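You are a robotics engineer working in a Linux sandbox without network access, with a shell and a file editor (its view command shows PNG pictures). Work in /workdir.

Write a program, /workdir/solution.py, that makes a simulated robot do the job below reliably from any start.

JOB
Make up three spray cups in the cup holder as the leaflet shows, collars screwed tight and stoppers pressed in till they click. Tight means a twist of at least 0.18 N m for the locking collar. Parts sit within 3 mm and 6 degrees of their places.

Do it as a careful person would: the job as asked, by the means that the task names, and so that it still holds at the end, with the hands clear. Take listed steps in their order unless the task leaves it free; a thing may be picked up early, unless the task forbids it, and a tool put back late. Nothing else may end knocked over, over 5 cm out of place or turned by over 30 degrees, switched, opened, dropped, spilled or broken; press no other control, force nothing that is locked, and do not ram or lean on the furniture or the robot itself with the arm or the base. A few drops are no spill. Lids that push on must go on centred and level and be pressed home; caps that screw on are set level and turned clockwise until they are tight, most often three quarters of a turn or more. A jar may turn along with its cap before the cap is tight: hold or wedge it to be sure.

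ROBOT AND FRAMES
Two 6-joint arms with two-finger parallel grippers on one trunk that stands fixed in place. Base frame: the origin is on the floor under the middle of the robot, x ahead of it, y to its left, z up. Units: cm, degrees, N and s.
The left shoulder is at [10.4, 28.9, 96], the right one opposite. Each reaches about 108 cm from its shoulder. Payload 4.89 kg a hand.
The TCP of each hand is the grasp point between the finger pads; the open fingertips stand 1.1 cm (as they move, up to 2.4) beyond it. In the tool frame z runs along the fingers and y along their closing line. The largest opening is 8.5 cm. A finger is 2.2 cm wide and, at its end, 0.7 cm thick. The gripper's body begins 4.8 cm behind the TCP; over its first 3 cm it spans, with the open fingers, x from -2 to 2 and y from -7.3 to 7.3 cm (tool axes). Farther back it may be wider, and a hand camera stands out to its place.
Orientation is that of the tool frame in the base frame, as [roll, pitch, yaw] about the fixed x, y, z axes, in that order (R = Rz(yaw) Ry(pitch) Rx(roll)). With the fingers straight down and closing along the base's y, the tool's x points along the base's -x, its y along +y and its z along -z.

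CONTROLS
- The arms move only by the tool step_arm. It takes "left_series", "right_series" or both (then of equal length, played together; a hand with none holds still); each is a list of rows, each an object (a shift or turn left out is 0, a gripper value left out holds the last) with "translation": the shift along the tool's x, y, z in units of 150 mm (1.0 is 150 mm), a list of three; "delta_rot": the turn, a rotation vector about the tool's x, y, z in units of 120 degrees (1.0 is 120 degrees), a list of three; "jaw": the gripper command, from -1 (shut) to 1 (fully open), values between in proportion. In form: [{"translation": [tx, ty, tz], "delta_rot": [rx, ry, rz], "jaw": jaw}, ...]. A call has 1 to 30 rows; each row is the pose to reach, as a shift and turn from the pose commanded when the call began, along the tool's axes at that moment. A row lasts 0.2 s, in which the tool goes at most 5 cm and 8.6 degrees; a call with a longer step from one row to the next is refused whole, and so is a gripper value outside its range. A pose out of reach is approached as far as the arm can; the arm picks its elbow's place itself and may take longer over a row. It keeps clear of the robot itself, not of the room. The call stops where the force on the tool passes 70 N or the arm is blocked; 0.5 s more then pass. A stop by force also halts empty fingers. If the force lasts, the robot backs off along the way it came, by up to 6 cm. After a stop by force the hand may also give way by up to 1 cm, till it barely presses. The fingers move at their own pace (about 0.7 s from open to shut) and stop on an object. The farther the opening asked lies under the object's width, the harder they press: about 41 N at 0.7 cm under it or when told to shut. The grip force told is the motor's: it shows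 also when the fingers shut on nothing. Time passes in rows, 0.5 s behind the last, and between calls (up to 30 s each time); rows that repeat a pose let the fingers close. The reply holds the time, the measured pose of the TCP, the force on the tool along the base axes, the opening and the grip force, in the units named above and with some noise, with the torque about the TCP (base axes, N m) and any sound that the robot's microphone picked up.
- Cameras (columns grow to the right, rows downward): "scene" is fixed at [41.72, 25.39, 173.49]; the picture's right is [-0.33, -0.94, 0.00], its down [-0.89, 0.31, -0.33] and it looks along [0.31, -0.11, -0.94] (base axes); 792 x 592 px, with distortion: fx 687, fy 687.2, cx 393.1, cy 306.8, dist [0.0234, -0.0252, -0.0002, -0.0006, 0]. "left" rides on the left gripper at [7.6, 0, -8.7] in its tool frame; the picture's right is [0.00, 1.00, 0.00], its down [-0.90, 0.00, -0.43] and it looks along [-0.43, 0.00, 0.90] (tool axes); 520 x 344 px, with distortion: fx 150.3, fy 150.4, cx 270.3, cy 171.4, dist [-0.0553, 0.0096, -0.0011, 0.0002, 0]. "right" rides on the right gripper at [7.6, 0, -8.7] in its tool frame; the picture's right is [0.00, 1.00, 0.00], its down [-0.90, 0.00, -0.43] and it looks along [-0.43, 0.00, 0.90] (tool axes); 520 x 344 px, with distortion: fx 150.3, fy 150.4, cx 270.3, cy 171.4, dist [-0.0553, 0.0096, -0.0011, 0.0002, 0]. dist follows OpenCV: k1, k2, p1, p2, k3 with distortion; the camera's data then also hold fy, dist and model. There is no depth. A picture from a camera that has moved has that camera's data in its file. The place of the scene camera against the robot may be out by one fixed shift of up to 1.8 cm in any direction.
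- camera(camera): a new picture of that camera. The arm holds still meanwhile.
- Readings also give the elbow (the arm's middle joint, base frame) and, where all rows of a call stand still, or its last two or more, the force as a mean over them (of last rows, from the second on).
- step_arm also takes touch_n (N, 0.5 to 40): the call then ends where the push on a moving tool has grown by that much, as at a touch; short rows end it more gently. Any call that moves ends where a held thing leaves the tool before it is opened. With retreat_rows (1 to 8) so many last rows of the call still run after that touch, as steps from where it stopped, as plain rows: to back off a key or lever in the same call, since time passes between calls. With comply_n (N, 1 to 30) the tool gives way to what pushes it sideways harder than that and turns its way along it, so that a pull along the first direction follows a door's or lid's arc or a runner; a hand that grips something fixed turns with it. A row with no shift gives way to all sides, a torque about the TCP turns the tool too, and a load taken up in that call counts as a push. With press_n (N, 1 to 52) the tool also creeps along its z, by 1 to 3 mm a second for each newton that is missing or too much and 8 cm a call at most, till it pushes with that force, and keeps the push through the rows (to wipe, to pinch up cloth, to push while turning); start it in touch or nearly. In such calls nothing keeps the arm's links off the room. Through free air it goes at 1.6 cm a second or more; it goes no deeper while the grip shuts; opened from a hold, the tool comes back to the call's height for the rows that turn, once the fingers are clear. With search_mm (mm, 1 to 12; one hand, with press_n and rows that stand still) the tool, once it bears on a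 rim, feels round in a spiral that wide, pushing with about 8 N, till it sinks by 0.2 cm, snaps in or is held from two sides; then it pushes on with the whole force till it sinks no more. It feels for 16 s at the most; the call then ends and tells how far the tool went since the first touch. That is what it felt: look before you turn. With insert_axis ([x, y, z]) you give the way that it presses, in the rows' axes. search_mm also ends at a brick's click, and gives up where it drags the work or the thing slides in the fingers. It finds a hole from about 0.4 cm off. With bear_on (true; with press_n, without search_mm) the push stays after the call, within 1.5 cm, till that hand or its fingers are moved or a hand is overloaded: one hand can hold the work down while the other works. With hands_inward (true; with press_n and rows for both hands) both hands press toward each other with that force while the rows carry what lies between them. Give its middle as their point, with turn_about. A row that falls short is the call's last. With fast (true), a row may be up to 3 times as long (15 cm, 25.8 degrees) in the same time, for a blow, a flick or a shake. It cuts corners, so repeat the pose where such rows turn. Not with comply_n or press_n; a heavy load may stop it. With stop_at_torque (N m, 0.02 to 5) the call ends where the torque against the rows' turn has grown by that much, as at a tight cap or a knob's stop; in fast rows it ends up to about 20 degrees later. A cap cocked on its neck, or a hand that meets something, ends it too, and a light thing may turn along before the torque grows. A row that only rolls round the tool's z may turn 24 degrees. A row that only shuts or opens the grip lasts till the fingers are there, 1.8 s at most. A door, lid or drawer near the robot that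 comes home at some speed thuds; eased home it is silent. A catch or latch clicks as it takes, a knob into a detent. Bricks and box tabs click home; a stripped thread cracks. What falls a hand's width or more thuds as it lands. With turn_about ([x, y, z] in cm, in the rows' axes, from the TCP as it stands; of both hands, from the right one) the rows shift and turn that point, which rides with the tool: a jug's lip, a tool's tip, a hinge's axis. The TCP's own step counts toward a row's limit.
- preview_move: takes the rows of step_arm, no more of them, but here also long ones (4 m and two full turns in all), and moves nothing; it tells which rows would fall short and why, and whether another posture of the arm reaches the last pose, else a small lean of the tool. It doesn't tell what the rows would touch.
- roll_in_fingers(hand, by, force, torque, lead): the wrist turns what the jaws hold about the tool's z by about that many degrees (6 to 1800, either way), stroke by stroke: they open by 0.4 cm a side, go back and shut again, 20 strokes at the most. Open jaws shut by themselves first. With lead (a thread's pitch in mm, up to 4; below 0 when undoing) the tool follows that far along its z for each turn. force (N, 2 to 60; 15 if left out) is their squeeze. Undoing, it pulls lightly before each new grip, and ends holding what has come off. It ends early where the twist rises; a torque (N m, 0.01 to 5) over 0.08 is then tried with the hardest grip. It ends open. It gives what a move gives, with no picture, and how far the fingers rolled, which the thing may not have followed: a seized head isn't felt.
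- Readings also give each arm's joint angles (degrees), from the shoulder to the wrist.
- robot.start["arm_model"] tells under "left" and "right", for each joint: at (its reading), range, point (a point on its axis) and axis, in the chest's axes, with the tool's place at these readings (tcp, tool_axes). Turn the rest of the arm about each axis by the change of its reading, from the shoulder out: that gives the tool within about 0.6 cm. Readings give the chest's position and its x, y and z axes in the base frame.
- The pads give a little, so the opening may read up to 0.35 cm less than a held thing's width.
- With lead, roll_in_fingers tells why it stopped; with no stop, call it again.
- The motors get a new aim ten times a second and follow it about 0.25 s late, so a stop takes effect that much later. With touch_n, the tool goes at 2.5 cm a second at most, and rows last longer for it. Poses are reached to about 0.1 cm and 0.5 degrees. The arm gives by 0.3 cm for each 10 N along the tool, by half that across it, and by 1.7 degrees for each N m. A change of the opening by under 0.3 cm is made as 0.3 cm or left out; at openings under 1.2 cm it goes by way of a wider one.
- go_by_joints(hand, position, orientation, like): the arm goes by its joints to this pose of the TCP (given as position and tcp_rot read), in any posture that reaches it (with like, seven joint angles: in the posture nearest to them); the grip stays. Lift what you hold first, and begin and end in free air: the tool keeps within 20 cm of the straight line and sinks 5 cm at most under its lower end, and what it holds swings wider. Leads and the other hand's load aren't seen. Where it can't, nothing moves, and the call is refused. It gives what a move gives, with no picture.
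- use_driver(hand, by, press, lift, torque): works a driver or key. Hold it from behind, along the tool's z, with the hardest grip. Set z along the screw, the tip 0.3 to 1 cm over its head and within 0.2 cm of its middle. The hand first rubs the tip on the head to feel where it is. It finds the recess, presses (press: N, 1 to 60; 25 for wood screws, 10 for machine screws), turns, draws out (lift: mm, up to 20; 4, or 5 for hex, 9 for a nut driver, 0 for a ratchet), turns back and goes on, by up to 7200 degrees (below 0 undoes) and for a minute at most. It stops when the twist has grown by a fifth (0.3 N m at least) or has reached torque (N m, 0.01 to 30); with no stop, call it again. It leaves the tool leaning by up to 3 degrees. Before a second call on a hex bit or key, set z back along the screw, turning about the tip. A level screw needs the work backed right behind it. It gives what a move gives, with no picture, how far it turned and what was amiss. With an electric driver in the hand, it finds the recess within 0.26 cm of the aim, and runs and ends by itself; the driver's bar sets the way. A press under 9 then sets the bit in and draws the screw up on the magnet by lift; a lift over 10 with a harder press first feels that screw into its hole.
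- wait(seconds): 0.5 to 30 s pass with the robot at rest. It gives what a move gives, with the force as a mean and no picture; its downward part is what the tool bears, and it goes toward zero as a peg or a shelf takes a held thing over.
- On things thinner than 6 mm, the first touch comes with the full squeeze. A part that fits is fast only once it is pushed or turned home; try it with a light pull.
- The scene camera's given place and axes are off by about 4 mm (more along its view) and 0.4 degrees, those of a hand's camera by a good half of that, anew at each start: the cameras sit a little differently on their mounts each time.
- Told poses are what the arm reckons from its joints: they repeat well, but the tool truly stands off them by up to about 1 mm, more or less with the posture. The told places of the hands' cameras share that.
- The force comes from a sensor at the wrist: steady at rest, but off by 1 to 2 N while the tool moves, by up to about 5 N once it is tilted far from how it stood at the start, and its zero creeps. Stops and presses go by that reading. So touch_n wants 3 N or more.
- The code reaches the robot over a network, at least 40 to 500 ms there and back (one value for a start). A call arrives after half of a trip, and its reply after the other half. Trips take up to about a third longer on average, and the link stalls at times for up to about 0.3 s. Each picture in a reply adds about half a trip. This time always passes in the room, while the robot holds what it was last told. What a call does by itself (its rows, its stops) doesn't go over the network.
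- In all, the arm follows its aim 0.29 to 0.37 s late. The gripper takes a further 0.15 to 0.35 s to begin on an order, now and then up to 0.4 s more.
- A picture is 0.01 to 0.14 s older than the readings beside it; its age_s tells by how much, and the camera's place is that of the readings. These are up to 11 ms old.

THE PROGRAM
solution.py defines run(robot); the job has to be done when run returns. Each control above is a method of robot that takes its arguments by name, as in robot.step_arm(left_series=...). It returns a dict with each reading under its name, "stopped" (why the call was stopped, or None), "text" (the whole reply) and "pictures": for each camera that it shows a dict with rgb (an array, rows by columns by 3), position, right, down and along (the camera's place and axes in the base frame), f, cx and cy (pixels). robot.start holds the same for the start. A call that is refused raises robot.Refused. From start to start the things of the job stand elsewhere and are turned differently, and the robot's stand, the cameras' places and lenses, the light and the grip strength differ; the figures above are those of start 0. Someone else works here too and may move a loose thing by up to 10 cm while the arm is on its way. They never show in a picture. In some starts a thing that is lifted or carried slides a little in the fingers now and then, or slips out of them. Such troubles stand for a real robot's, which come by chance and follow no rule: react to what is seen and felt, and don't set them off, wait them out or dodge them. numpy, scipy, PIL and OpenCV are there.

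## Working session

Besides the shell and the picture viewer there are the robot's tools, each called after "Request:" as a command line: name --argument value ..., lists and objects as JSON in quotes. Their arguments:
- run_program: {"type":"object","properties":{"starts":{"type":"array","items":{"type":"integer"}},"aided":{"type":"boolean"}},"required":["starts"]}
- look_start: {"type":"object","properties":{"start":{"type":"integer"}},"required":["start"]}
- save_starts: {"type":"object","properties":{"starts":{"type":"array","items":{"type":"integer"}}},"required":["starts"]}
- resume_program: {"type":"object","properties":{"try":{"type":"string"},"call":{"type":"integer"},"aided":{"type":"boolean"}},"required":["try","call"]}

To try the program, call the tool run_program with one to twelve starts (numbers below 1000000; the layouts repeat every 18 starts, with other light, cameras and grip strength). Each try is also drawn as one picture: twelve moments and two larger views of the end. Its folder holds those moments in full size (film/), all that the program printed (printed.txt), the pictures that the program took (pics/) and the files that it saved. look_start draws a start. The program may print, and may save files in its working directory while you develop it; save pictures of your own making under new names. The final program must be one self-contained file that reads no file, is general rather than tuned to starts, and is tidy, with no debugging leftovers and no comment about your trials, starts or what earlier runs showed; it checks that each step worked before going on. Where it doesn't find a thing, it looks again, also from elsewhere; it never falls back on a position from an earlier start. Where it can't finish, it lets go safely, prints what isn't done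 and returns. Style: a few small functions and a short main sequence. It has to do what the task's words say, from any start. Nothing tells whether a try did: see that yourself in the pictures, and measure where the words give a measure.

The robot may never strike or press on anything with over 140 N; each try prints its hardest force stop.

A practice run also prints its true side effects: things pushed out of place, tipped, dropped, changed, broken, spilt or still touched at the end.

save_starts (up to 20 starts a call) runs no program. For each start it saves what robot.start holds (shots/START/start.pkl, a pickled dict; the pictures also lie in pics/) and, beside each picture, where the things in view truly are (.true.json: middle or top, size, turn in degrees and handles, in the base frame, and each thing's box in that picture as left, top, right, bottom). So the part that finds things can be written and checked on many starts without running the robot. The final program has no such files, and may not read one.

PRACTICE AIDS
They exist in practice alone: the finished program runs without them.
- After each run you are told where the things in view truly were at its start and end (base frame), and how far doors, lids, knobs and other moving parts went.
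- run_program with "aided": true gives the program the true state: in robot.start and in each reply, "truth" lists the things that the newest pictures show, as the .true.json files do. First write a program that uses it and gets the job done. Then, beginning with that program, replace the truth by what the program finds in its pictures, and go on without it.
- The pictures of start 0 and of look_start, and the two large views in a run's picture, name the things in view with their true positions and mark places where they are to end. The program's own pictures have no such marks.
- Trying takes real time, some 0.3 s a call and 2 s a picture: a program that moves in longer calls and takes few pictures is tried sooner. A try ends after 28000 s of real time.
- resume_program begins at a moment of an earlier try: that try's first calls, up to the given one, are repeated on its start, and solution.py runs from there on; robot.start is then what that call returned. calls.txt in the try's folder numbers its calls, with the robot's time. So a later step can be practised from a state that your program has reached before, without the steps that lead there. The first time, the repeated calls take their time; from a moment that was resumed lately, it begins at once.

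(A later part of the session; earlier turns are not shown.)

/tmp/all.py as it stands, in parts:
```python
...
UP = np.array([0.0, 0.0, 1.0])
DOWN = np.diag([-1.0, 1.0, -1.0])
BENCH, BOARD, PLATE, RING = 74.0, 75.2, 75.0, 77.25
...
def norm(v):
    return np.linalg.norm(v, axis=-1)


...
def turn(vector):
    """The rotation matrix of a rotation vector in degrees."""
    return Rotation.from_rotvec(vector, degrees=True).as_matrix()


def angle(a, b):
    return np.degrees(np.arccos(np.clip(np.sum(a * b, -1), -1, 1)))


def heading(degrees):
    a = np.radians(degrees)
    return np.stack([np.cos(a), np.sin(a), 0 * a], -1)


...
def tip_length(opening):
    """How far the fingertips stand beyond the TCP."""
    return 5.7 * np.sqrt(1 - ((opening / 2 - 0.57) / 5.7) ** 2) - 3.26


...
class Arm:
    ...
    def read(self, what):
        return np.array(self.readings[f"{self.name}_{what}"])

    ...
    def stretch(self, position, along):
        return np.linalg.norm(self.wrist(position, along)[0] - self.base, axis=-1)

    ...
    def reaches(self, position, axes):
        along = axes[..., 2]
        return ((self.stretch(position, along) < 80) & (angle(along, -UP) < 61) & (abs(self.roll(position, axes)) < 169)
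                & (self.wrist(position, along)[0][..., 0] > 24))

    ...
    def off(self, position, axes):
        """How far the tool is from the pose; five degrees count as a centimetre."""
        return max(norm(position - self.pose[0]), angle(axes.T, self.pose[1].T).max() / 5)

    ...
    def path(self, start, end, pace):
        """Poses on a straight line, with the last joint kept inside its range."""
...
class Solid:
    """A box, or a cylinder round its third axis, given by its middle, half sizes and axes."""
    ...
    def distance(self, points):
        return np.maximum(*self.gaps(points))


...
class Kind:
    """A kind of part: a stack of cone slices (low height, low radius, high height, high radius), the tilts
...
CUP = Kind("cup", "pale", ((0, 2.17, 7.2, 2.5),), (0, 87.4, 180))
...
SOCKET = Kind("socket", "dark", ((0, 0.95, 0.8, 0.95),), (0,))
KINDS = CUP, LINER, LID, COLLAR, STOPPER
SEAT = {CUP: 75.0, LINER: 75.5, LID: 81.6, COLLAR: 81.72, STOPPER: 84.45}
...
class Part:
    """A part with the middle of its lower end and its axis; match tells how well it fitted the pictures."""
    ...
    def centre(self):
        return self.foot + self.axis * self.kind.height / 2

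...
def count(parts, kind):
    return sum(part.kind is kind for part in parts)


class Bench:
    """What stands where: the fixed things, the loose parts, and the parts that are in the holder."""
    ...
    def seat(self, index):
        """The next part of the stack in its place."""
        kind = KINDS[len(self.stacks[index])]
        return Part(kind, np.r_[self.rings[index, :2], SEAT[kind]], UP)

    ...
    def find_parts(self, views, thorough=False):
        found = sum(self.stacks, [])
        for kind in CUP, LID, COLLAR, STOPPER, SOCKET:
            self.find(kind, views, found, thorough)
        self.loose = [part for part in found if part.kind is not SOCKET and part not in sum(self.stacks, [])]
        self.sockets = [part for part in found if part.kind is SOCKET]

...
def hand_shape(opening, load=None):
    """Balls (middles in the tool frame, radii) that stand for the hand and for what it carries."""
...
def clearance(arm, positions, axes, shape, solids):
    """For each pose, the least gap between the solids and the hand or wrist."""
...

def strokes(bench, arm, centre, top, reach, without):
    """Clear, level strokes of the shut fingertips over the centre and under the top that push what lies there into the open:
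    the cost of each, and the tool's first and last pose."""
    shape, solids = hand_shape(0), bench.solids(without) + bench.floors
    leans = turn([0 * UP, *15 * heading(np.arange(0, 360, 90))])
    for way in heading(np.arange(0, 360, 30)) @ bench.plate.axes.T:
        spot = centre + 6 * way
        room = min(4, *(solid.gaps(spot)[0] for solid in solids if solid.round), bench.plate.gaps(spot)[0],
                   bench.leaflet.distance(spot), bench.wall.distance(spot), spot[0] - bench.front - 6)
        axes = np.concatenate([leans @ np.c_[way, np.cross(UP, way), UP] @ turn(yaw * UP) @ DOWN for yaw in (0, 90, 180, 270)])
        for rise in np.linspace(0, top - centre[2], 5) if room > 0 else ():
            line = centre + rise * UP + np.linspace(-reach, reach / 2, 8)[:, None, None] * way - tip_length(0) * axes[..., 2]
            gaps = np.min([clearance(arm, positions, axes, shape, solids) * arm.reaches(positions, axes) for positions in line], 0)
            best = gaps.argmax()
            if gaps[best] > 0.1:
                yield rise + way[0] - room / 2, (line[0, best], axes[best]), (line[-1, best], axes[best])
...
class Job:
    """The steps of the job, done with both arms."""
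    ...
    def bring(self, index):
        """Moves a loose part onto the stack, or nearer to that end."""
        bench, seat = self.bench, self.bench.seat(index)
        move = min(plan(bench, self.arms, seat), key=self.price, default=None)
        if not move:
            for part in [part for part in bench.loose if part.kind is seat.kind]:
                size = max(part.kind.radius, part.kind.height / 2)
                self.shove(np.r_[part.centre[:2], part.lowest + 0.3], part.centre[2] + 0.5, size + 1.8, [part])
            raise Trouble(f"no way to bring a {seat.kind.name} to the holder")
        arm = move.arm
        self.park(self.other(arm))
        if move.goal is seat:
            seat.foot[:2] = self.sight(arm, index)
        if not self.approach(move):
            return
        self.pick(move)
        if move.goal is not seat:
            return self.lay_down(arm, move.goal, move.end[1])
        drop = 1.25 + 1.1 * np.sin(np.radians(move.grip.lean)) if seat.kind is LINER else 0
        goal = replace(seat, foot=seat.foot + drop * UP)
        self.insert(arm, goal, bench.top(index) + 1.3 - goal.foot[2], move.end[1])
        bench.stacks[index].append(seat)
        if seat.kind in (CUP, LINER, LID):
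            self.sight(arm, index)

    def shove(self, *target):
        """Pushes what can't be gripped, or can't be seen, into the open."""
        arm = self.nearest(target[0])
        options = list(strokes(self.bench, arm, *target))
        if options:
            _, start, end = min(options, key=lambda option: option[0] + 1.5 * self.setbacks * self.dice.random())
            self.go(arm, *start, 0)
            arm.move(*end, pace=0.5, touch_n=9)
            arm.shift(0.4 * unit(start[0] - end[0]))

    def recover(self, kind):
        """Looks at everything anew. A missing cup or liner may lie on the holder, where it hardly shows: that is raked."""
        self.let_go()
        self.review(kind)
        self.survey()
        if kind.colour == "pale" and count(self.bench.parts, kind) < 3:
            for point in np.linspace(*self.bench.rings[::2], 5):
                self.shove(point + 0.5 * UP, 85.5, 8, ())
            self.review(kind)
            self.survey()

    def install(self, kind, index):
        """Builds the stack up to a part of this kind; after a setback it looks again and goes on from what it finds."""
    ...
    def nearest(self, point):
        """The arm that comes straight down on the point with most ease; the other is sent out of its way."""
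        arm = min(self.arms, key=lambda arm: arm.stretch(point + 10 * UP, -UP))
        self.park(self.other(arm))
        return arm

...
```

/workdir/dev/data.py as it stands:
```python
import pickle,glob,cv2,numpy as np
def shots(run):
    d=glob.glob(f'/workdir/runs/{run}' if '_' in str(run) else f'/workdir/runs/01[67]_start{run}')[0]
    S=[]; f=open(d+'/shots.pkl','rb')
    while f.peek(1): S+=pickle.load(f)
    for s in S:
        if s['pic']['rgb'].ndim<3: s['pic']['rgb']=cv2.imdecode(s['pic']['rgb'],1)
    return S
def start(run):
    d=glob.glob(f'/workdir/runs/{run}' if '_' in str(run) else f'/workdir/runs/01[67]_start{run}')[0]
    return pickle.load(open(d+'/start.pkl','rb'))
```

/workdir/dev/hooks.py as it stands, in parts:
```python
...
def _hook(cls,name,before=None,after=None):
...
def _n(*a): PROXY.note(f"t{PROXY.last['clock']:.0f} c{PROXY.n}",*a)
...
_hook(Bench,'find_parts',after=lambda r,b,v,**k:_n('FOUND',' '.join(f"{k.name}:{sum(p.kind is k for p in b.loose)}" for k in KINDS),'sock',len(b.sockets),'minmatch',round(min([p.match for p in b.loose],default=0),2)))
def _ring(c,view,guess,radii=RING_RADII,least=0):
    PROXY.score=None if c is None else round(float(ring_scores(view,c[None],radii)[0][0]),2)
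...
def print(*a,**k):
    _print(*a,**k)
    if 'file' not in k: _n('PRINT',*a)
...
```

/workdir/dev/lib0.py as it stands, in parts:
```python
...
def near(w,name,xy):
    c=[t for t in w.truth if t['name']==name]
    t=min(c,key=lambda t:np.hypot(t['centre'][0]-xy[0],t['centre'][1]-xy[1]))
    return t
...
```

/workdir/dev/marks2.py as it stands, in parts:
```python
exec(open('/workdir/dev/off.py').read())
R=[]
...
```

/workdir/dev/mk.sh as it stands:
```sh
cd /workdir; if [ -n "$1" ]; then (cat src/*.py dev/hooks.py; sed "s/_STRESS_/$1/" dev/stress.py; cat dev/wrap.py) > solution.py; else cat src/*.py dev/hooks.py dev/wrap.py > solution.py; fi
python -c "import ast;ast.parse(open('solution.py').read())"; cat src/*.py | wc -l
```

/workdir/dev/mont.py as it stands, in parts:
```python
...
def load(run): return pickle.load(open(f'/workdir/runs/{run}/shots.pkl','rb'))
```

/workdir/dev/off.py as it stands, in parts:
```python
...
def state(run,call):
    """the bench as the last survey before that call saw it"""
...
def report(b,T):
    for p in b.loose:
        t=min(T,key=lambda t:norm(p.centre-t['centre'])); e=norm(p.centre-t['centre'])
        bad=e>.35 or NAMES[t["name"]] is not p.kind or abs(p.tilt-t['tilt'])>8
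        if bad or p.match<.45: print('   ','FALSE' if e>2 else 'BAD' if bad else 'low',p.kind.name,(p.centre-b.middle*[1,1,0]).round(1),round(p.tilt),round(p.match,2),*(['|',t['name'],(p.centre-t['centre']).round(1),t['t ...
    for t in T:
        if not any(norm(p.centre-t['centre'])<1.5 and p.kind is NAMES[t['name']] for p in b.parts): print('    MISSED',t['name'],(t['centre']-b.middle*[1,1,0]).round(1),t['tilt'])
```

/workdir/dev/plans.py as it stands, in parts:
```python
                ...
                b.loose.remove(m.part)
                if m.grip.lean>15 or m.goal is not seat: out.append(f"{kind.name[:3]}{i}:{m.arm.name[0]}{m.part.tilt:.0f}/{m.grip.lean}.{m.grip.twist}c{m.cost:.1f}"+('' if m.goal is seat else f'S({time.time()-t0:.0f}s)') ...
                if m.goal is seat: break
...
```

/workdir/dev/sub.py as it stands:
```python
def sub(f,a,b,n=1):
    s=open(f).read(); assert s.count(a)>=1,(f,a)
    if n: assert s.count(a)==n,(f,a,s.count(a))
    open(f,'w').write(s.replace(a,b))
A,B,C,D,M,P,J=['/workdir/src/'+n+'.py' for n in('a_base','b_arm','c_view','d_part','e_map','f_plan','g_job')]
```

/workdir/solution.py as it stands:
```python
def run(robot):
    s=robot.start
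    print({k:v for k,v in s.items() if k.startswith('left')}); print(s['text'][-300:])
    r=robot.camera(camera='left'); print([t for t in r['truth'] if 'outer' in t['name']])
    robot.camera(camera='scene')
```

```bash
cd /workdir && python - <<'EOF'
exec(open('/workdir/dev/sub.py').read())
s=open(P).read(); s=s[:s.index('def strokes')]+'''def strokes(bench, arm, part):
    """Clear, level strokes of the shut fingertips that push the part into the open: the cost and both end poses of each."""
    shape, solids = hand_shape(0), bench.solids([part]) + bench.floors
    leans = turn([0 * UP, *15 * heading(np.arange(0, 360, 90))])
    for way in heading(np.arange(0, 360, 30)) @ bench.plate.axes.T:
        reach = 1.6 + part.kind.height / 2 * abs(way @ part.axis) + part.kind.radius * norm(np.cross(way, part.axis))
        spot, across = np.r_[part.centre[:2], BOARD] + (1 + reach) * way, np.cross(UP, way)
        if min(bench.leaflet.distance(spot), bench.wall.distance(spot), spot[0] - bench.front - 6) < 1:
            continue
        room = min(3, bench.plate.gaps(spot)[0], *(solid.gaps(spot)[0] for solid in solids if solid.round))
        axes = np.concatenate([leans @ np.c_[way, across, UP] @ turn(yaw * UP) @ DOWN for yaw in (0, 90, 180, 270)])
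        for side, rise in itertools.product((-0.7, 0, 0.7), np.linspace(0.3, part.centre[2] - part.lowest + 0.5, 5)):
            tips = np.r_[part.centre[:2], part.lowest + rise] + side * across + np.linspace(-1, 0.4, 8)[:, None, None] * reach * way
            line = tips - tip_length(0) * axes[..., 2]
            gaps = np.min([clearance(arm, positions, axes, shape, solids) * arm.reaches(positions, axes) for positions in line], 0)
            best = gaps.argmax()
            if gaps[best] > 0.1:
                yield rise + abs(side) + way[0] - room, (line[0, best], axes[best]), (line[-1, best], axes[best])
'''
open(P,'w').write(s)
sub(J,'''                size = max(part.kind.radius, part.kind.height / 2)
                self.shove(np.r_[part.centre[:2], part.lowest + 0.3], part.centre[2] + 0.5, size + 1.8, [part])
''','''                self.shove(part)
''')
sub(J,'''    def shove(self, *target):
        """Pushes what can't be gripped, or can't be seen, into the open."""
        arm = self.nearest(target[0])
        options = list(strokes(self.bench, arm, *target))
''','''    def shove(self, part):
        """Pushes a part that can't be gripped into the open."""
        arm = self.nearest(part.centre)
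        options = list(strokes(self.bench, arm, part))
''')
sub(J,'self.shove(point + 0.5 * UP, 85.5, 8, ())','self.shove(Part(UNSEEN, point + 0.2 * UP, UP))')
sub(D,'''KINDS = CUP,''','''UNSEEN = Kind("room in which a lost part may lie", "pale", ((0, 6.5, 15, 6.5),), (0,))
KINDS = CUP,''')
EOF
cat > /tmp/t.py <<'EOF'
exec(open('/workdir/dev/off.py').read())
def show(b,arm,p):
    t0=time.time(); O=sorted(strokes(b,arm,p),key=lambda o:o[0]); print('  ',arm.name,len(O),f'{time.time()-t0:.0f}s',*[f"| {c:.1f} {s[0]-b.middle*[1,1,0]}>{(e[0]-s[0])[:2]} lean {angle(s[1][:,2],-UP):.0f}" for c,s,e in O[:3]])
for run,c in ('029_start310',763),('029_start314',260),('021_start108',401):
    r,b,V,T=state(run,c); b.find_parts(V,len(V)>8); print(run,c,[len(s) for s in b.stacks]); report(b,T)
    arms=list(r.arms.values()); near=lambda p:min(arms,key=lambda a:a.stretch(p+10*UP,-UP))
    i=min(range(3),key=lambda i:len(b.stacks[i])); seat=b.seat(i)
    if count(b.parts,seat.kind)<3:
        for p in np.linspace(*b.rings[::2],5): show(b,near(p),Part(UNSEEN,p+.2*UP,UP))
    else:
        for part in [p for p in b.loose if p.kind is seat.kind]:
            print('  ',part.kind.name,part.centre-b.middle*[1,1,0],part.axis,b.leaflet.distance(part.centre))
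            show(b,near(part.centre),part)
EOF
time python /tmp/t.py
```

```text
029_start310 763 [4, 5, 5]
   stopper [ 5.54  1.97 74.97] [ 0.6   0.78 -0.16] 6.437705405409149
   left 8 6s | -0.7 [ 5.26 -0.96 77.53]>[2.11 3.62] lean 15 | -0.4 [ 5.26 -0.96 77.8 ]>[2.11 3.62] lean 15 | 0.3 [ 6.18  5.09 77.8 ]>[-0.02 -4.36] lean 15
029_start314 260 [2, 2, 1]
    MISSED cup liner [-0.4  4.6 80.8] 13
   right 72 5s | 2.1 [ 8.05 -8.84 85.94]>[-11.34   0.06] lean 0 | 2.2 [ 6.99 -4.79 85.94]>[-9.85 -5.62] lean 0 | 2.2 [  6.94 -12.89  85.94]>[-9.79  5.72] lean 0
   right 88 5s | -1.8 [ 8.08 -4.44 82.09]>[-11.34   0.06] lean 0 | -1.6 [ 7.01 -0.39 82.09]>[-9.85 -5.62] lean 0 | -1.6 [ 6.97 -8.49 82.09]>[-9.79  5.72] lean 0
   left 72 4s | 2.1 [ 8.1  -0.05 85.94]>[-11.34   0.06] lean 0 | 2.2 [ 7.04  4.01 85.94]>[-9.85 -5.62] lean 0 | 2.2 [ 6.99 -4.09 85.94]>[-9.79  5.72] lean 0
   left 88 4s | -1.8 [ 8.12  4.35 82.09]>[-11.34   0.06] lean 0 | -1.6 [ 7.06  8.41 82.09]>[-9.85 -5.62] lean 0 | -1.6 [ 7.02  0.31 82.09]>[-9.79  5.72] lean 0
   left 72 3s | 2.1 [ 8.15  8.75 85.94]>[-11.34   0.06] lean 0 | 2.2 [ 7.08 12.81 85.94]>[-9.85 -5.62] lean 0 | 2.2 [ 7.04  4.71 85.94]>[-9.79  5.72] lean 0
021_start108 401 [1, 1, 0]
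    BAD stopper [  5.4 -28.5  76.6] 180 0.55 | spout stopper [-0.   0.   0.2] 0
   cup [ 4.69 -4.98 77.29] [ 0.83 -0.56  0.04] 8.562431946912739
   left 8 5s | 1.4 [ 5.39  1.32 78.2 ]>[-0.01 -7.95] lean 15 | 1.4 [  5.38 -10.04  78.2 ]>[0.01 7.95] lean 15 | 2.1 [ 5.39  1.32 78.84]>[-0.01 -7.95] lean 15
real	1m3.651s
user	1m3.666s
sys	0m0.196s
```

```bash
cd /workdir && cat > dev/mkres.py <<'EOF'
# builds a solution.py that goes on from saved states: python dev/mkres.py RUN:CALL ...
exec(open('/workdir/dev/off.py').read())
import base64,subprocess
CACHE='/workdir/dev/states.pkl'; K=pickle.load(open(CACHE,'rb')) if os.path.exists(CACHE) else {}
for a in sys.argv[1:]:
    run,c=a.split(':')
    r,b,V,T=state(run,int(c)); so=lambda s:(s.centre,s.half,s.axes,s.round)
    K[run]=dict(arms={n:(m.base,m.mount,m.rings,m.bench_tone) for n,m in r.arms.items()},rings=b.rings,front=b.front,left=b.left,leaflet=so(b.leaflet),boards=[so(s) for s in b.boards],stacks=[len(s) for s in b.stacks])
    print(run,K[run]['stacks'])
pickle.dump(K,open(CACHE,'wb'))
key=os.environ.get('KEY') or run
tail=f'''
import base64,types
_K=_pk.loads(base64.b64decode({base64.b64encode(pickle.dumps(K[key]))!r}))
def _go_on(robot):
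    robot.start=dict(robot.start,arm_model={{n:{{'point':[[0,0,0]]}} for n in('left','right')}})
    job=Job(robot)
    for m in job.arms: m.base,m.mount,m.rings,m.bench_tone=_K['arms'][m.name]
    g=globals(); g['find_ends']=lambda *a:(_K['front'],_K['left']); g['find_leaflet']=lambda *a:Solid(*_K['leaflet']); g['find_boards']=lambda *a:[Solid(*s) for s in _K['boards']]
    b=job.bench=Bench(_K['rings'],[])
    for i,n in enumerate(_K['stacks']):
        for _ in range(n): b.stacks[i].append(b.seat(i))
    job.arms[0].snaps=sum(n==5 for n in _K['stacks'])
    kind=KINDS[min(_K['stacks'])]
    try:
        job.setbacks=1; job.recover(kind)
        for i in (0,1,2):
            if _K['stacks'][i]<=KINDS.index(kind): job.install(kind,i)
    except Trouble as t: print('Stopped:',t)
_run=_go_on
'''
subprocess.run('sh dev/mk.sh',shell=True); open('solution.py','a').write(tail)
EOF
cat >> dev/hooks.py <<'EOF'
_hook(Job,'shove',before=lambda j,p:_n('SHOVE',p.kind.name[:7],p.centre-j.bench.middle*[1,1,0]))
EOF
python dev/mkres.py 029_start310:763 021_start106:390 021_start108:164 029_start314:260; grep -n 'slipped\|left the tool' runs/029_start314/log.txt runs/021_start106/log.txt runs/021_start108/log.txt | grep '#' | cut -c1-140
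```

```text
1280
029_start310 [4, 5, 5]
021_start106 [2, 2, 1]
021_start108 [1, 0, 0]
029_start314 [2, 2, 1]
runs/029_start314/log.txt:187:# t306 c154 PRINT liner 2: stopped in row 15 (left hand): the held thing left the tool; the commanded pose is 
runs/029_start314/log.txt:268:# t453 c223 PRINT liner 3: stopped in row 2 (left hand): the held thing left the tool; the commanded pose is n
runs/021_start106/log.txt:106:# t162 c94 PRINT cup 1: the part slipped out
runs/021_start106/log.txt:213:# t319 c178 PRINT liner 1: the part slipped out
runs/021_start106/log.txt:285:# t430 c236 PRINT liner 2: the part slipped out
runs/021_start106/log.txt:367:# t565 c304 PRINT liner 3: the part slipped out
runs/021_start106/log.txt:412:# t634 c342 PRINT liner 3: the part slipped out
runs/021_start108/log.txt:76:# t95 c68 PRINT cup 1: the part slipped out
runs/021_start108/log.txt:124:# t158 c107 PRINT cup 2: the part slipped out
runs/021_start108/log.txt:265:# t327 c224 PRINT cup 2: the part slipped out
```

Request:
resume_program --try "029_start314" --call 260 --aided true

```text
start 314: the program crashed; ended at 527 s after 4 calls; force stops 0; side effects: none; picture: runs/036_start314/film.png
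truly, at the start (base frame, cm): outer cup middle [64.7, 40.1, 78.8], turned -90.0 degrees; cup liner middle [81.1, 41.3, 76.1], turned -97.0 degrees; strainer lid middle [62.7, -15.7, 77.0], turned -90.0 degrees; outer cup middle [64.7, 32.0, 78.8], turned -90.0 degrees; cup liner middle [82.2, 31.4, 76.1], turned 116.0 degrees; strainer lid middle [62.9, -25.5, 77.0], turned 96.0 degrees; outer cup middle [63.7, 16.6, 77.6], turned 162.0 degrees; cup liner middle [73.1, 23.9, 78.6], turned -90.0 degrees; strainer lid middle [60.2, -38.4, 76.4], turned -77.0 degrees; locking collar middle [71.3, -15.7, 76.0], turned -90.0 degrees; spout stopper middle [77.6, -20.1, 76.1], turned -51.0 degrees; locking collar middle [71.3, -24.5, 76.0], turned -90.0 degrees; spout stopper middle [78.3, -24.5, 76.4], turned -90.0 degrees; locking collar middle [72.2, -36.5, 76.0], turned -176.0 degrees; spout stopper middle [78.3, -33.3, 76.4], turned -90.0 degrees; lid board middle [69.9, -24.5, 75.0], turned -90.0 degrees
truly, at the end (base frame, cm): outer cup middle [72.8, 3.9, 78.6], turned 145.0 degrees; cup liner middle [72.9, 3.9, 78.9], turned 90.0 degrees; strainer lid middle [62.7, -15.7, 77.0], turned -90.0 degrees; outer cup middle [72.9, 12.9, 78.6], turned -107.0 degrees; cup liner middle [72.5, 8.5, 80.8], turned 100.0 degrees; strainer lid middle [62.9, -25.5, 77.0], turned 96.0 degrees; outer cup middle [72.8, -4.8, 78.6], turned 144.0 degrees; cup liner middle [72.9, -4.8, 78.9], turned -128.0 degrees; strainer lid middle [60.2, -38.4, 76.4], turned -77.0 degrees; locking collar middle [71.3, -15.7, 76.0], turned -90.0 degrees; spout stopper middle [77.6, -20.1, 76.1], turned -51.0 degrees; locking collar middle [71.3, -24.5, 76.0], turned -90.0 degrees; spout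 stopper middle [78.3, -24.5, 76.4], turned -90.0 degrees; locking collar middle [72.2, -36.5, 76.0], turned -176.0 degrees; spout stopper middle [78.3, -33.3, 76.4], turned -90.0 degrees; spray cup leaflet middle [94.3, 5.6, 87.3], turned -85.0 degrees
Traceback (most recent call last):
  File "solution.py", line 1364, in run
    _run(PROXY)
    ~~~~^^^^^^^
  File "solution.py", line 1380, in _go_on
    job.setbacks=1; job.recover(kind)
                    ~~~~~~~~~~~^^^^^^
  File "solution.py", line 1154, in recover
    self.review(kind)
    ~~~~~~~~~~~^^^^^^
  File "solution.py", line 1295, in g
    try: r=f(*a,**k)
           ~^^^^^^^^
  File "solution.py", line 1020, in review
    self.sight(arm, index)
    ~~~~~~~~~~^^^^^^^^^^^^
  File "solution.py", line 1295, in g
    try: r=f(*a,**k)
           ~^^^^^^^^
  File "solution.py", line 1037, in sight
    centre = view and (find_ring(view, expected, *mark) if mark else expected)
                       ~~~~~~~~~^^^^^^^^^^^^^^^^^^^^^^^
  File "solution.py", line 1297, in g
    if after: after(r,*a,**k)
              ~~~~~^^^^^^^^^^
TypeError: _ring() takes from 3 to 5 positional arguments but 6 were given
```

```bash
cd /workdir && sed -i 's/def _ring(c,view,guess,radii=RING_RADII,least=0):/def _ring(c,view,guess,radii=RING_RADII,*a):/' dev/hooks.py && python - <<'EOF'
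s=open('dev/mkres.py').read()
s=s.replace("key=os.environ.get('KEY') or run\n","").replace("pickle.dumps(K[key])","pickle.dumps(K)").replace("_K=_pk.loads(","_KS=_pk.loads(")
s=s.replace("    job=Job(robot)\n","    job=Job(robot)\n    _K=_KS[open('/dev/null').read() or KEY]\n").replace("import base64,types","import base64,types\nKEY={os.environ['KEY']!r}").replace("open('/dev/null').read() or KEY","KEY")
open('dev/mkres.py','w').write(s)
EOF
KEY=029_start314 python dev/mkres.py
```

```text
1280
```

Request:
resume_program --try "029_start314" --call 260 --aided true

```text
start 314: the program ran to its end; ended at 852 s after 123 calls; force stops 0; side effects: none; picture: runs/037_start314/film.png
truly, at the start (base frame, cm): outer cup middle [64.7, 40.1, 78.8], turned -90.0 degrees; cup liner middle [81.1, 41.3, 76.1], turned -97.0 degrees; strainer lid middle [62.7, -15.7, 77.0], turned -90.0 degrees; outer cup middle [64.7, 32.0, 78.8], turned -90.0 degrees; cup liner middle [82.2, 31.4, 76.1], turned 116.0 degrees; strainer lid middle [62.9, -25.5, 77.0], turned 96.0 degrees; outer cup middle [63.7, 16.6, 77.6], turned 162.0 degrees; cup liner middle [73.1, 23.9, 78.6], turned -90.0 degrees; strainer lid middle [60.2, -38.4, 76.4], turned -77.0 degrees; locking collar middle [71.3, -15.7, 76.0], turned -90.0 degrees; spout stopper middle [77.6, -20.1, 76.1], turned -51.0 degrees; locking collar middle [71.3, -24.5, 76.0], turned -90.0 degrees; spout stopper middle [78.3, -24.5, 76.4], turned -90.0 degrees; locking collar middle [72.2, -36.5, 76.0], turned -176.0 degrees; spout stopper middle [78.3, -33.3, 76.4], turned -90.0 degrees; lid board middle [69.9, -24.5, 75.0], turned -90.0 degrees
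truly, at the end (base frame, cm): outer cup middle [72.8, 3.9, 78.6], turned 147.0 degrees; cup liner middle [72.9, 3.9, 78.9], turned 91.0 degrees; strainer lid middle [62.7, -15.7, 77.0], turned -90.0 degrees; outer cup middle [72.9, 12.9, 78.6], turned -107.0 degrees; cup liner middle [72.9, 12.9, 78.9], turned 51.0 degrees; strainer lid middle [62.9, -25.5, 77.0], turned 96.0 degrees; outer cup middle [72.8, -4.8, 78.6], turned 144.0 degrees; cup liner middle [72.9, -4.8, 78.9], turned -128.0 degrees; strainer lid middle [60.2, -38.4, 76.4], turned -77.0 degrees; locking collar middle [71.3, -15.7, 76.0], turned -90.0 degrees; spout stopper middle [77.6, -20.1, 76.1], turned -51.0 degrees; locking collar middle [71.3, -24.5, 76.0], turned -90.0 degrees; spout stopper middle [78.3, -24.5, 76.4], turned -90.0 degrees; locking collar middle [72.2, -36.5, 76.0], turned -176.0 degrees; spout stopper middle [78.3, -33.3, 76.4], turned -90.0 degrees; spray cup leaflet middle [94.3, 5.6, 87.3], turned -85.0 degrees
```

```bash
cd /workdir && grep '^#' $(ls -d runs/* | tail -1)/log.txt | cut -c1-170; KEY=021_start106 python dev/mkres.py
```

```text
# t550 c23 FOUND cup:0 liner:0 lid:3 collar:3 stopper:3 sock 1 minmatch 0.49
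# t591 c46 FOUND cup:0 liner:0 lid:3 collar:3 stopper:3 sock 1 minmatch 0.72
# t591 c46 UNSEEN cup liner [-0.37  4.57 80.8 ] 13
# t591 c46 SHOVE room in [-0.05 -8.8  84.95]
# t642 c51 SHOVE room in [-0.02 -4.4  84.95]
# t666 c57 SHOVE room in [-0.   -0.   84.95]
# t701 c63 SHOVE room in [ 0.02  4.4  84.95]
# t717 c68 SHOVE room in [ 0.05  8.8  84.95]
# t766 c97 FOUND cup:0 liner:1 lid:3 collar:3 stopper:3 sock 1 minmatch 0.52
# t801 c100 sight left 2 1 [0.02 0.15] 0.3 err [-0.01 -0.07  0.  ] tilt 0/0
# t801 c100 PLAN liner [63.48 16.5  76.11] 84 left lean 30 h 6 tw 180 cost 3.6 | tilt 54 roll -21 -> [72.89 12.83 78.9 ] tilt 30 roll -42 
# t819 c107 approach True 0.53 err [-0.09 -0.01  0.02] tilt 84/84
# t826 c111 picked -0.03 5.9
# t833 c116 load err [-0.04  0.04  0.22] tilt 0/1
# t843 c118 lowered short -0.27 F [0.3 0.7 0.3] 
# t852 c123 sight left 2 2 [0.1  0.18] 0.79 err [ 0.07 -0.04  0.  ] tilt 0/0
# END MB 212
1280
```

Request:
resume_program --try "021_start106" --call 342 --aided true

```text
start 106: the program ran to its end; ended at 877 s after 95 calls; force stops 0; side effects: none; picture: runs/038_start106/film.png
truly, at the start (base frame, cm): outer cup middle [69.2, 40.6, 78.8], turned -94.0 degrees; cup liner middle [77.6, 40.0, 78.6], turned -94.0 degrees; strainer lid middle [67.7, -15.7, 77.0], turned -90.0 degrees; outer cup middle [68.6, 32.6, 78.8], turned -94.0 degrees; cup liner middle [65.6, 17.7, 77.4], turned 78.0 degrees; strainer lid middle [67.7, -24.5, 77.0], turned -90.0 degrees; outer cup middle [68.1, 24.5, 78.8], turned -94.0 degrees; cup liner middle [79.5, 21.8, 78.6], turned 107.0 degrees; strainer lid middle [65.0, -35.0, 77.0], turned 154.0 degrees; locking collar middle [76.3, -15.7, 76.0], turned -90.0 degrees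; spout stopper middle [83.3, -15.7, 76.4], turned -90.0 degrees; locking collar middle [76.3, -24.5, 76.0], turned -90.0 degrees; spout stopper middle [81.8, -23.2, 76.1], turned 86.0 degrees; locking collar middle [76.3, -33.3, 76.0], turned -90.0 degrees; spout stopper middle [83.3, -33.3, 76.4], turned -90.0 degrees; cup board middle [72.8, 32.2, 74.6], turned -94.0 degrees
truly, at the end (base frame, cm): outer cup middle [78.0, 4.0, 78.6], turned -158.0 degrees; cup liner middle [77.9, -4.8, 78.9], turned -141.0 degrees; strainer lid middle [67.7, -15.7, 77.0], turned -90.0 degrees; outer cup middle [77.8, -4.8, 78.6], turned -144.0 degrees; cup liner middle [77.9, 12.7, 78.9], turned -159.0 degrees; strainer lid middle [67.7, -24.5, 77.0], turned -90.0 degrees; outer cup middle [77.9, 12.7, 78.6], turned -139.0 degrees; cup liner middle [78.1, 3.9, 78.9], turned 159.0 degrees; strainer lid middle [65.0, -35.0, 77.0], turned 154.0 degrees; locking collar middle [76.3, -15.7, 76.0], turned -90.0 degrees; spout stopper middle [83.3, -15.7, 76.4], turned -90.0 degrees; locking collar middle [76.3, -24.5, 76.0], turned -90.0 degrees; spout stopper middle [81.8, -23.2, 76.1], turned 86.0 degrees; locking collar middle [76.3, -33.3, 76.0], turned -90.0 degrees; spout stopper middle [83.3, -33.3, 76.4], turned -90.0 degrees; cup board middle [72.8, 32.2, 74.6], turned -94.0 degrees
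```

```bash
cd /workdir && grep '^#' $(ls -d runs/* | tail -1)/log.txt | cut -c1-170; KEY=021_start108 python dev/mkres.py
```

```text
# t665 c22 FOUND cup:0 liner:0 lid:3 collar:3 stopper:3 sock 1 minmatch 0.55
# t700 c44 FOUND cup:0 liner:0 lid:3 collar:3 stopper:3 sock 1 minmatch 0.76
# t700 c44 UNSEEN cup liner [ 1.09  8.81 83.9 ] 35
# t700 c44 SHOVE room in [ 0.   -8.8  84.95]
# t740 c49 SHOVE room in [ 0.   -4.4  84.95]
# t766 c55 SHOVE room in [ 0.   -0.   84.95]
# t804 c61 SHOVE room in [-0.    4.4  84.95]
# t822 c66 SHOVE room in [-0.    8.8  84.95]
# t849 c75 sight left 2 2 [ 0.04 -0.06] 0.81 err [ 0.07 -0.07  0.  ] tilt 0/0
# t849 c75 ADOPTED [2, 2, 1] [2, 2, 2]
# t876 c95 FOUND cup:0 liner:0 lid:3 collar:3 stopper:3 sock 1 minmatch 0.55
# END MB 213
1280
```

Request:
resume_program --try "021_start108" --call 107 --aided true

```text
start 108: the program ran to its end; ended at 495 s after 148 calls; force stops 0; side effects: none; picture: runs/039_start108/film.png
truly, at the start (base frame, cm): outer cup middle [74.8, 45.2, 78.8], turned -90.0 degrees; cup liner middle [83.2, 45.1, 78.6], turned -90.0 degrees; strainer lid middle [72.7, -10.7, 77.0], turned -90.0 degrees; outer cup middle [71.1, 37.5, 78.8], turned 26.0 degrees; cup liner middle [83.2, 37.0, 78.6], turned -90.0 degrees; strainer lid middle [72.7, -19.5, 77.0], turned -90.0 degrees; outer cup middle [73.5, 25.3, 78.8], turned 21.0 degrees; cup liner middle [85.8, 26.6, 78.6], turned 65.0 degrees; strainer lid middle [69.5, -28.7, 77.0], turned -21.0 degrees; locking collar middle [81.3, -10.7, 76.0], turned -90.0 degrees; spout stopper middle [88.0, -8.7, 76.1], turned 167.0 degrees; locking collar middle [81.3, -19.5, 76.0], turned -90.0 degrees; spout stopper middle [88.3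, -19.5, 76.4], turned -90.0 degrees; locking collar middle [79.4, -27.9, 76.0], turned 180.0 degrees; spout stopper middle [88.3, -28.3, 76.4], turned -90.0 degrees; cup board middle [79.0, 37.1, 74.6], turned -90.0 degrees
truly, at the end (base frame, cm): outer cup middle [82.9, 17.8, 78.6], turned -137.0 degrees; cup liner middle [83.2, 45.1, 78.6], turned -90.0 degrees; strainer lid middle [72.7, -10.7, 77.0], turned -90.0 degrees; outer cup middle [83.0, 8.9, 78.6], turned -42.0 degrees; cup liner middle [83.2, 37.0, 78.6], turned -90.0 degrees; strainer lid middle [72.7, -19.5, 77.0], turned -90.0 degrees; outer cup middle [82.9, 0.1, 78.6], turned 6.0 degrees; cup liner middle [85.8, 26.6, 78.6], turned 65.0 degrees; strainer lid middle [69.5, -28.7, 77.0], turned -21.0 degrees; locking collar middle [81.3, -10.7, 76.0], turned -90.0 degrees; spout stopper middle [88.0, -8.7, 76.1], turned 167.0 degrees; locking collar middle [81.3, -19.5, 76.0], turned -90.0 degrees; spout stopper middle [88.3, -19.5, 76.4], turned -90.0 degrees; locking collar middle [79.4, -27.9, 76.0], turned 180.0 degrees; spout stopper middle [88.3, -28.3, 76.4], turned -90.0 degrees; cup board middle [79.0, 37.1, 74.6], turned -90.0 degrees
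```

```bash
cd /workdir && grep '^#' $(ls -d runs/* | tail -1)/log.txt | cut -c1-170; KEY=029_start310 python dev/mkres.py
```

```text
# t186 c24 FOUND cup:1 liner:3 lid:3 collar:3 stopper:3 sock 5 minmatch 0.55
# t217 c46 FOUND cup:1 liner:3 lid:3 collar:3 stopper:3 sock 3 minmatch 0.65
# t217 c46 UNSEEN outer cup [-2.28  1.19 81.  ] 0
# t217 c46 SHOVE room in [-0.01 -8.8  84.95]
# t265 c50 SHOVE room in [-0.   -4.4  84.95]
# t283 c55 SHOVE room in [-0.   -0.   84.95]
# t301 c60 SHOVE room in [ 0.    4.4  84.95]
# t325 c66 SHOVE room in [ 0.01  8.8  84.95]
# t379 c98 FOUND cup:2 liner:3 lid:3 collar:3 stopper:3 sock 5 minmatch 0.53
# t409 c102 sight left 1 0 [ 0.01 -0.05] 1.0 [82.92  8.97 77.25]
# t409 c102 PLAN cup [71.09 37.47 78.95] 0 left lean 0 h 6 tw 0 cost 0.3 | tilt 0 roll -1 -> [82.93  8.92 78.6 ] tilt 0 roll 46 
# t413 c105 approach True 0.57 err [ 0.   -0.02  0.09] tilt 0/0
# t421 c109 picked 0.0 32.6
# t430 c116 load err [ 0.01 -0.02  0.08] tilt 0/0
# t436 c117 lowered short 0.08 F [0.5 0.6 0.4] 
# t445 c122 sight left 1 1 [ 0.04 -0.07] 0.25 err [-0.04  0.    0.  ] tilt 0/0
# t451 c125 sight left 2 0 [ 0.06 -0.03] 1.01 [82.9  17.77 77.25]
# t451 c125 PLAN cup [72.42 12.5  76.39] 87 left lean 30 h 6.2 tw 180 cost 3.7 | tilt 57 roll 15 -> [82.96 17.74 78.6 ] tilt 30 roll -66 
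# t465 c133 approach True 0.67 err [-0.05 -0.02 -0.03] tilt 87/87
# t473 c137 picked 0.0 32.1
# t482 c142 load err [ 0.02 -0.06 -0.01] tilt 1/0
# t488 c143 lowered short 0.03 F [ 0.  -0.7  0.4] 
# t494 c148 sight left 2 1 [ 0.04 -0.04] 0.25 err [ 0.04 -0.07  0.  ] tilt 0/0
# END MB 235
1280
```

Request:
resume_program --try "029_start310" --call 763 --aided true

```text
start 310: the program ran to its end; ended at 1905 s after 188 calls; force stops 0; side effects: none; picture: runs/040_start310/film.png
truly, at the start (base frame, cm): outer cup middle [69.5, 37.7, 78.8], turned -150.0 degrees; cup liner middle [82.5, 35.9, 76.1], turned -80.0 degrees; strainer lid middle [62.9, -18.8, 77.0], turned 167.0 degrees; outer cup middle [64.7, 27.0, 78.8], turned -90.0 degrees; cup liner middle [76.6, 27.5, 78.6], turned -69.0 degrees; strainer lid middle [62.7, -29.5, 77.0], turned -90.0 degrees; outer cup middle [63.4, 9.5, 76.3], turned -11.0 degrees; cup liner middle [75.4, 17.4, 78.6], turned -146.0 degrees; strainer lid middle [60.4, -43.3, 76.5], turned -76.0 degrees; locking collar middle [71.3, -20.7, 76.0], turned -90.0 degrees; spout stopper middle [78.3, -20.7, 76.4], turned -90.0 degrees; locking collar middle [72.4, -30.3, 76.0], turned 104.0 degrees; spout stopper middle [78.1, -27.0, 76.1], turned 168.0 degrees; locking collar middle [74.5, -41.7, 76.0], turned -118.0 degrees; spout stopper middle [80.8, -38.6, 76.1], turned -102.0 degrees; cup board middle [68.9, 27.0, 74.6], turned -90.0 degrees
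truly, at the end (base frame, cm): outer cup middle [73.0, -9.7, 78.6], turned 49.0 degrees; cup liner middle [73.0, 7.8, 78.9], turned 63.0 degrees; strainer lid middle [72.8, -1.1, 83.4], turned 48.0 degrees; outer cup middle [72.8, -1.0, 78.6], turned 89.0 degrees; cup liner middle [73.0, -9.7, 78.9], turned 125.0 degrees; strainer lid middle [73.0, 7.8, 83.4], turned 175.0 degrees; outer cup middle [72.9, 7.8, 78.6], turned -143.0 degrees; cup liner middle [72.8, -1.0, 78.9], turned 49.0 degrees; strainer lid middle [73.0, -9.8, 83.4], turned -80.0 degrees; locking collar middle [72.8, -1.0, 82.2], turned -165.0 degrees; spout stopper middle [73.0, 7.8, 85.6], turned -65.0 degrees; locking collar middle [72.9, 7.8, 82.2], turned 23.0 degrees; spout stopper middle [72.8, -1.1, 85.6], turned -172.0 degrees; locking collar middle [73.0, -9.7, 82.2], turned 160.0 degrees; spout stopper middle [73.0, -9.8, 85.6], turned -16.0 degrees; cup holder middle [72.9, -1.0, 75.7], turned -90.0 degrees
stopper 1: stopped in row 2 (left hand): the force on the tool changed by as much as was asked; the commanded pose now lies on the row's line, as far along as the tool got
stopper 1: no way to bring a stopper to the holder
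stopper 1: no way to bring a stopper to the holder
```

```bash
cd /workdir && grep '^#' $(ls -d runs/* | tail -1)/log.txt | cut -c1-170
```

```text
# t1529 c23 FOUND cup:0 liner:0 lid:0 collar:0 stopper:1 sock 3 minmatch 0.51
# t1529 c23 STRAY spout stopper [ 5.66  2.09 74.9 ] err [-0.08 -0.08  0.09] tilt 99/99 0.51
# t1529 c23 SHOVE stopper [ 5.58  2.01 74.99]
# t1560 c26 PRINT stopper 1: stopped in row 2 (left hand): the force on the tool changed by as much as was asked; the commanded pose now lies on the row's line, as far al
# t1595 c54 FOUND cup:0 liner:0 lid:0 collar:0 stopper:1 sock 3 minmatch 0.48
# t1595 c54 STRAY spout stopper [ 5.66  2.09 74.9 ] err [-0.12 -0.07  0.07] tilt 99/99 0.48
# t1595 c54 SHOVE stopper [ 5.54  2.02 74.97]
# t1633 c59 PRINT stopper 1: no way to bring a stopper to the holder
# t1674 c87 FOUND cup:0 liner:0 lid:0 collar:0 stopper:1 sock 3 minmatch 0.55
# t1674 c87 STRAY spout stopper [ 6.86  4.09 74.9 ] err [-0.17 -0.07  0.04] tilt 99/99 0.55
# t1674 c87 SHOVE stopper [ 6.69  4.02 74.94]
# t1718 c92 PRINT stopper 1: no way to bring a stopper to the holder
# t1761 c120 FOUND cup:0 liner:0 lid:0 collar:0 stopper:1 sock 3 minmatch 0.63
# t1761 c120 PLAN stopper [79.96  6.05 74.98] 99 left lean 99 h 1.5 tw 0 cost 6.4 | tilt 0 roll -38 -> [61.84 -8.99 74.86] tilt 0 roll 58 STAGE
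# t1789 c128 approach True 0.63 err [-0.11 -0.03  0.1 ] tilt 99/99
# t1797 c132 picked 0.04 31.8
# t1809 c138 load err [-0.21  0.13  0.11] tilt 99/99
# t1818 c140 lowered short 0.1 F [ 0.9 -1.8  0.4] 
# t1829 c148 sight right 0 4 [0.11 0.15] 1.02 err [-0.03  0.11  0.3 ] tilt 0/0
# t1829 c148 PLAN stopper [61.96 -9.2  74.84] 99 right lean 45 h 1.55 tw 0 cost 4.9 | tilt 54 roll 85 -> [72.97 -9.59 85.69] tilt 45 roll -4 
# t1855 c156 approach True 0.81 err [-0.09  0.06  0.21] tilt 99/99
# t1863 c160 picked 0.03 29.6
# t1870 c164 load err [-0.2  -0.11 -0.23] tilt 0/1
# t1873 c165 lowered short 0.62 F [-1.   1.5  0.9] BLOCKED
# t1875 c168 load err [-0.26 -0.13 -0.18] tilt 0/1
# t1878 c169 lowered short 0.63 F [-1.1  1.4  0.9] BLOCKED
# t1880 c172 load err [-0.3  -0.15 -0.2 ] tilt 0/1
# t1882 c173 lowered short 0.62 F [-1.2  1.8  0.6] BLOCKED
# t1885 c176 load err [-0.28 -0.14 -0.21] tilt 0/1
# t1887 c177 lowered short 0.63 F [-1.3  1.3  0.7] BLOCKED
# t1889 c180 load err [-0.29 -0.1  -0.18] tilt 0/1
# t1892 c181 lowered short -0.11 F [-1.4  1.2  1. ] 
# t1905 c188 pressed
# END MB 201
```

```bash
cd /workdir && grep -n -A8 'SHOVE' runs/040_start310/log.txt | cut -c1-215 | head -32; sed -n '/def strokes/,$p' src/f_plan.py
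```

```text
26:# t1529 c23 SHOVE stopper [ 5.58  2.01 74.99]
27-24 t1539.8 r66 L 1  [62.83, 37.02, 98.09] [-179.9, -0.3, 180.0] F [0.8, -1.3, 0.3] M [0.15, 0.08, -0.02] o 0.0 34.1
28-25 t1557.2 r98 L 9 {'touch_n': 15} [76.72, -1.21, 88.43] [-172.4, -12.9, 148.9] F [-0.2, -1.3, 0.0] M [0.15, -0.06, -0.06] o 0.0 33.6
29-26 t1560.0 r107 L 3 {'touch_n': 15} [77.37, -1.44, 84.88] [-172.4, -12.9, 148.9] F [0.8, -1.0, 3.4] M [0.19, 0.05, -0.08] o 0.0 33.7 stopped in row 2 (left hand): the force on the tool changed by as much as was a
30-# t1560 c26 PRINT stopper 1: stopped in row 2 (left hand): the force on the tool changed by as much as was asked; the commanded pose now lies on the row's line, as far along as the tool got
31-27 t1561.9 r114 L 4  [77.32, -1.39, 84.86] [-172.4, -12.9, 148.9] F [2.0, -0.9, 3.4] M [0.19, -0.02, -0.08] o 1.2 0.0
32-28 t1564.3 r122 L 1 {'touch_n': 15} [78.28, -1.39, 88.59] [-172.4, -12.9, 148.9] F [0.5, -1.4, -0.5] M [0.16, 0.04, -0.07] o 1.2 0.0
33-29 t1565.3 r124 L 1  [77.01, -0.59, 89.98] [-172.4, -13.0, 148.9] F [0.4, -1.0, 0.4] M [0.13, -0.02, -0.05] o 1.2 0.0
34-30 t1568.0 r128 L 9  [62.81, 36.94, 98.03] [-180.0, 0.1, 179.8] F [1.3, -2.2, 0.2] M [0.28, 0.13, -0.02] o 1.2 0.1
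--
61:# t1595 c54 SHOVE stopper [ 5.54  2.02 74.97]
62-55 t1607.1 r200 L 1  [62.68, 37.01, 98.0] [179.9, 0.3, 180.0] F [1.7, -1.7, -0.2] M [0.2, 0.2, -0.01] o 0.0 27.6
63-56 t1624.5 r223 L 9 {'touch_n': 15} [76.81, -1.14, 88.48] [-172.3, -12.8, 149.2] F [0.0, -1.2, -0.2] M [0.15, -0.02, -0.06] o 0.0 27.5
64-57 t1629.7 r231 L 3 {'touch_n': 15} [78.06, -1.95, 77.56] [-172.2, -12.9, 148.6] F [0.2, -1.4, 1.0] M [0.17, -0.05, -0.07] o 0.0 26.8
65-58 t1632.3 r234 L 9 {'touch_n': 9} [80.22, 1.7, 77.57] [-172.1, -13.0, 148.6] F [-0.8, -3.2, 2.3] M [0.19, 0.0, -0.06] o 0.0 32.4
66-59 t1633.2 r236 L 1  [80.04, 1.41, 77.54] [-172.2, -12.9, 148.6] F [0.5, -1.0, 0.1] M [0.11, 0.02, -0.06] o 0.0 27.3
67-# t1633 c59 PRINT stopper 1: no way to bring a stopper to the holder
68-60 t1635.1 r238 L 4  [80.02, 1.35, 77.68] [-172.6, -13.2, 148.7] F [0.6, -2.7, 2.9] M [0.23, 0.08, -0.07] o 1.15 0.0
69-61 t1637.4 r243 L 1 {'touch_n': 15} [81.08, 1.4, 81.38] [-172.7, -13.2, 148.7] F [-0.1, -1.6, -0.2] M [0.2, -0.05, -0.08] o 1.2 0.0
--
98:# t1674 c87 SHOVE stopper [ 6.69  4.02 74.94]
99-88 t1692.5 r343 L 1  [62.8, 37.0, 97.84] [180.0, 0.3, 179.8] F [0.6, -2.3, 0.1] M [0.28, 0.03, -0.03] o 0.0 34.3
100-89 t1709.2 r370 L 16 {'touch_n': 15} [77.69, 0.89, 88.62] [165.0, -0.3, -90.1] F [0.1, -1.2, 0.2] M [0.14, -0.03, -0.06] o 0.0 35.0
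101-90 t1714.7 r377 L 3 {'touch_n': 15} [79.42, -0.09, 76.64] [164.9, 0.2, -90.1] F [0.2, -1.5, 0.4] M [0.19, -0.02, -0.07] o 0.0 34.9
102-91 t1717.2 r383 L 9 {'touch_n': 9} [79.49, 4.29, 76.8] [164.9, -0.3, -90.5] F [0.7, -1.2, 0.6] M [0.16, 0.02, -0.06] o 0.0 34.4
103-92 t1718.1 r384 L 1  [79.52, 3.88, 76.68] [164.9, -0.2, -90.5] F [0.5, -1.9, -0.6] M [0.24, 0.07, -0.09] o 0.0 34.5
104-# t1718 c92 PRINT stopper 1: no way to bring a stopper to the holder
105-93 t1720.0 r386 L 4  [79.52, 3.86, 76.77] [164.9, -0.2, -90.5] F [0.4, -1.5, -0.2] M [0.19, 0.01, -0.08] o 1.2 0.0
106-94 t1722.3 r390 L 1 {'touch_n': 15} [80.52, 3.88, 80.57] [164.9, -0.2, -90.5] F [-0.3, -1.6, -0.3] M [0.21, -0.08, -0.09] o 1.2 0.1
def strokes(bench, arm, part):
    """Clear, level strokes of the shut fingertips that push the part into the open: the cost and both end poses of each."""
    shape, solids = hand_shape(0), bench.solids([part]) + bench.floors
    leans = turn([0 * UP, *15 * heading(np.arange(0, 360, 90))])
    for way in heading(np.arange(0, 360, 30)) @ bench.plate.axes.T:
        reach = 1.6 + part.kind.height / 2 * abs(way @ part.axis) + part.kind.radius * norm(np.cross(way, part.axis))
        spot, across = np.r_[part.centre[:2], BOARD] + (1 + reach) * way, np.cross(UP, way)
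        if min(bench.leaflet.distance(spot), bench.wall.distance(spot), spot[0] - bench.front - 6) < 1:
            continue
        room = min(3, bench.plate.gaps(spot)[0], *(solid.gaps(spot)[0] for solid in solids if solid.round))
        axes = np.concatenate([leans @ np.c_[way, across, UP] @ turn(yaw * UP) @ DOWN for yaw in (0, 90, 180, 270)])
        for side, rise in itertools.product((-0.7, 0, 0.7), np.linspace(0.3, part.centre[2] - part.lowest + 0.5, 5)):
            tips = np.r_[part.centre[:2], part.lowest + rise] + side * across + np.linspace(-1, 0.4, 8)[:, None, None] * reach * way
            line = tips - tip_length(0) * axes[..., 2]
            gaps = np.min([clearance(arm, positions, axes, shape, solids) * arm.reaches(positions, axes) for positions in line], 0)
            best = gaps.argmax()
            if gaps[best] > 0.1:
                yield rise + abs(side) + way[0] - room, (line[0, best], axes[best]), (line[-1, best], axes[best])
```

```bash
cd /workdir && python - <<'EOF'
exec(open('/workdir/dev/sub.py').read())
sub(P,'''            gaps = np.min([clearance(arm, positions, axes, shape, solids) * arm.reaches(positions, axes) for positions in line], 0)
''','''            gaps = np.min([clearance(arm, positions, axes, shape, solids) * arm.reaches(positions, axes)
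                           for positions in (*line, *(line[0] + height * UP for height in (3, 6, 9)))], 0)
''')
EOF
sed -i "s/,('029_start314',260)//" /tmp/t.py; timeout 200 python /tmp/t.py; sh dev/mk.sh
```

```text
029_start310 763 [4, 5, 5]
   stopper [ 5.54  1.97 74.97] [ 0.6   0.78 -0.16] 6.437705405409149
   left 2 8s | 0.3 [ 6.18  5.09 77.8 ]>[-0.02 -4.36] lean 15 | 1.0 [ 5.48  5.09 77.8 ]>[-0.02 -4.36] lean 15
021_start108 401 [1, 1, 0]
    BAD stopper [  5.4 -28.5  76.6] 180 0.55 | spout stopper [-0.   0.   0.2] 0
   cup [ 4.69 -4.98 77.29] [ 0.83 -0.56  0.04] 8.562431946912739
   left 4 7s | 1.4 [ 5.39  1.32 78.2 ]>[-0.01 -7.95] lean 15 | 2.1 [ 5.39  1.32 78.84]>[-0.01 -7.95] lean 15 | 2.7 [ 5.39  1.32 79.48]>[-0.01 -7.95] lean 15
1281
```

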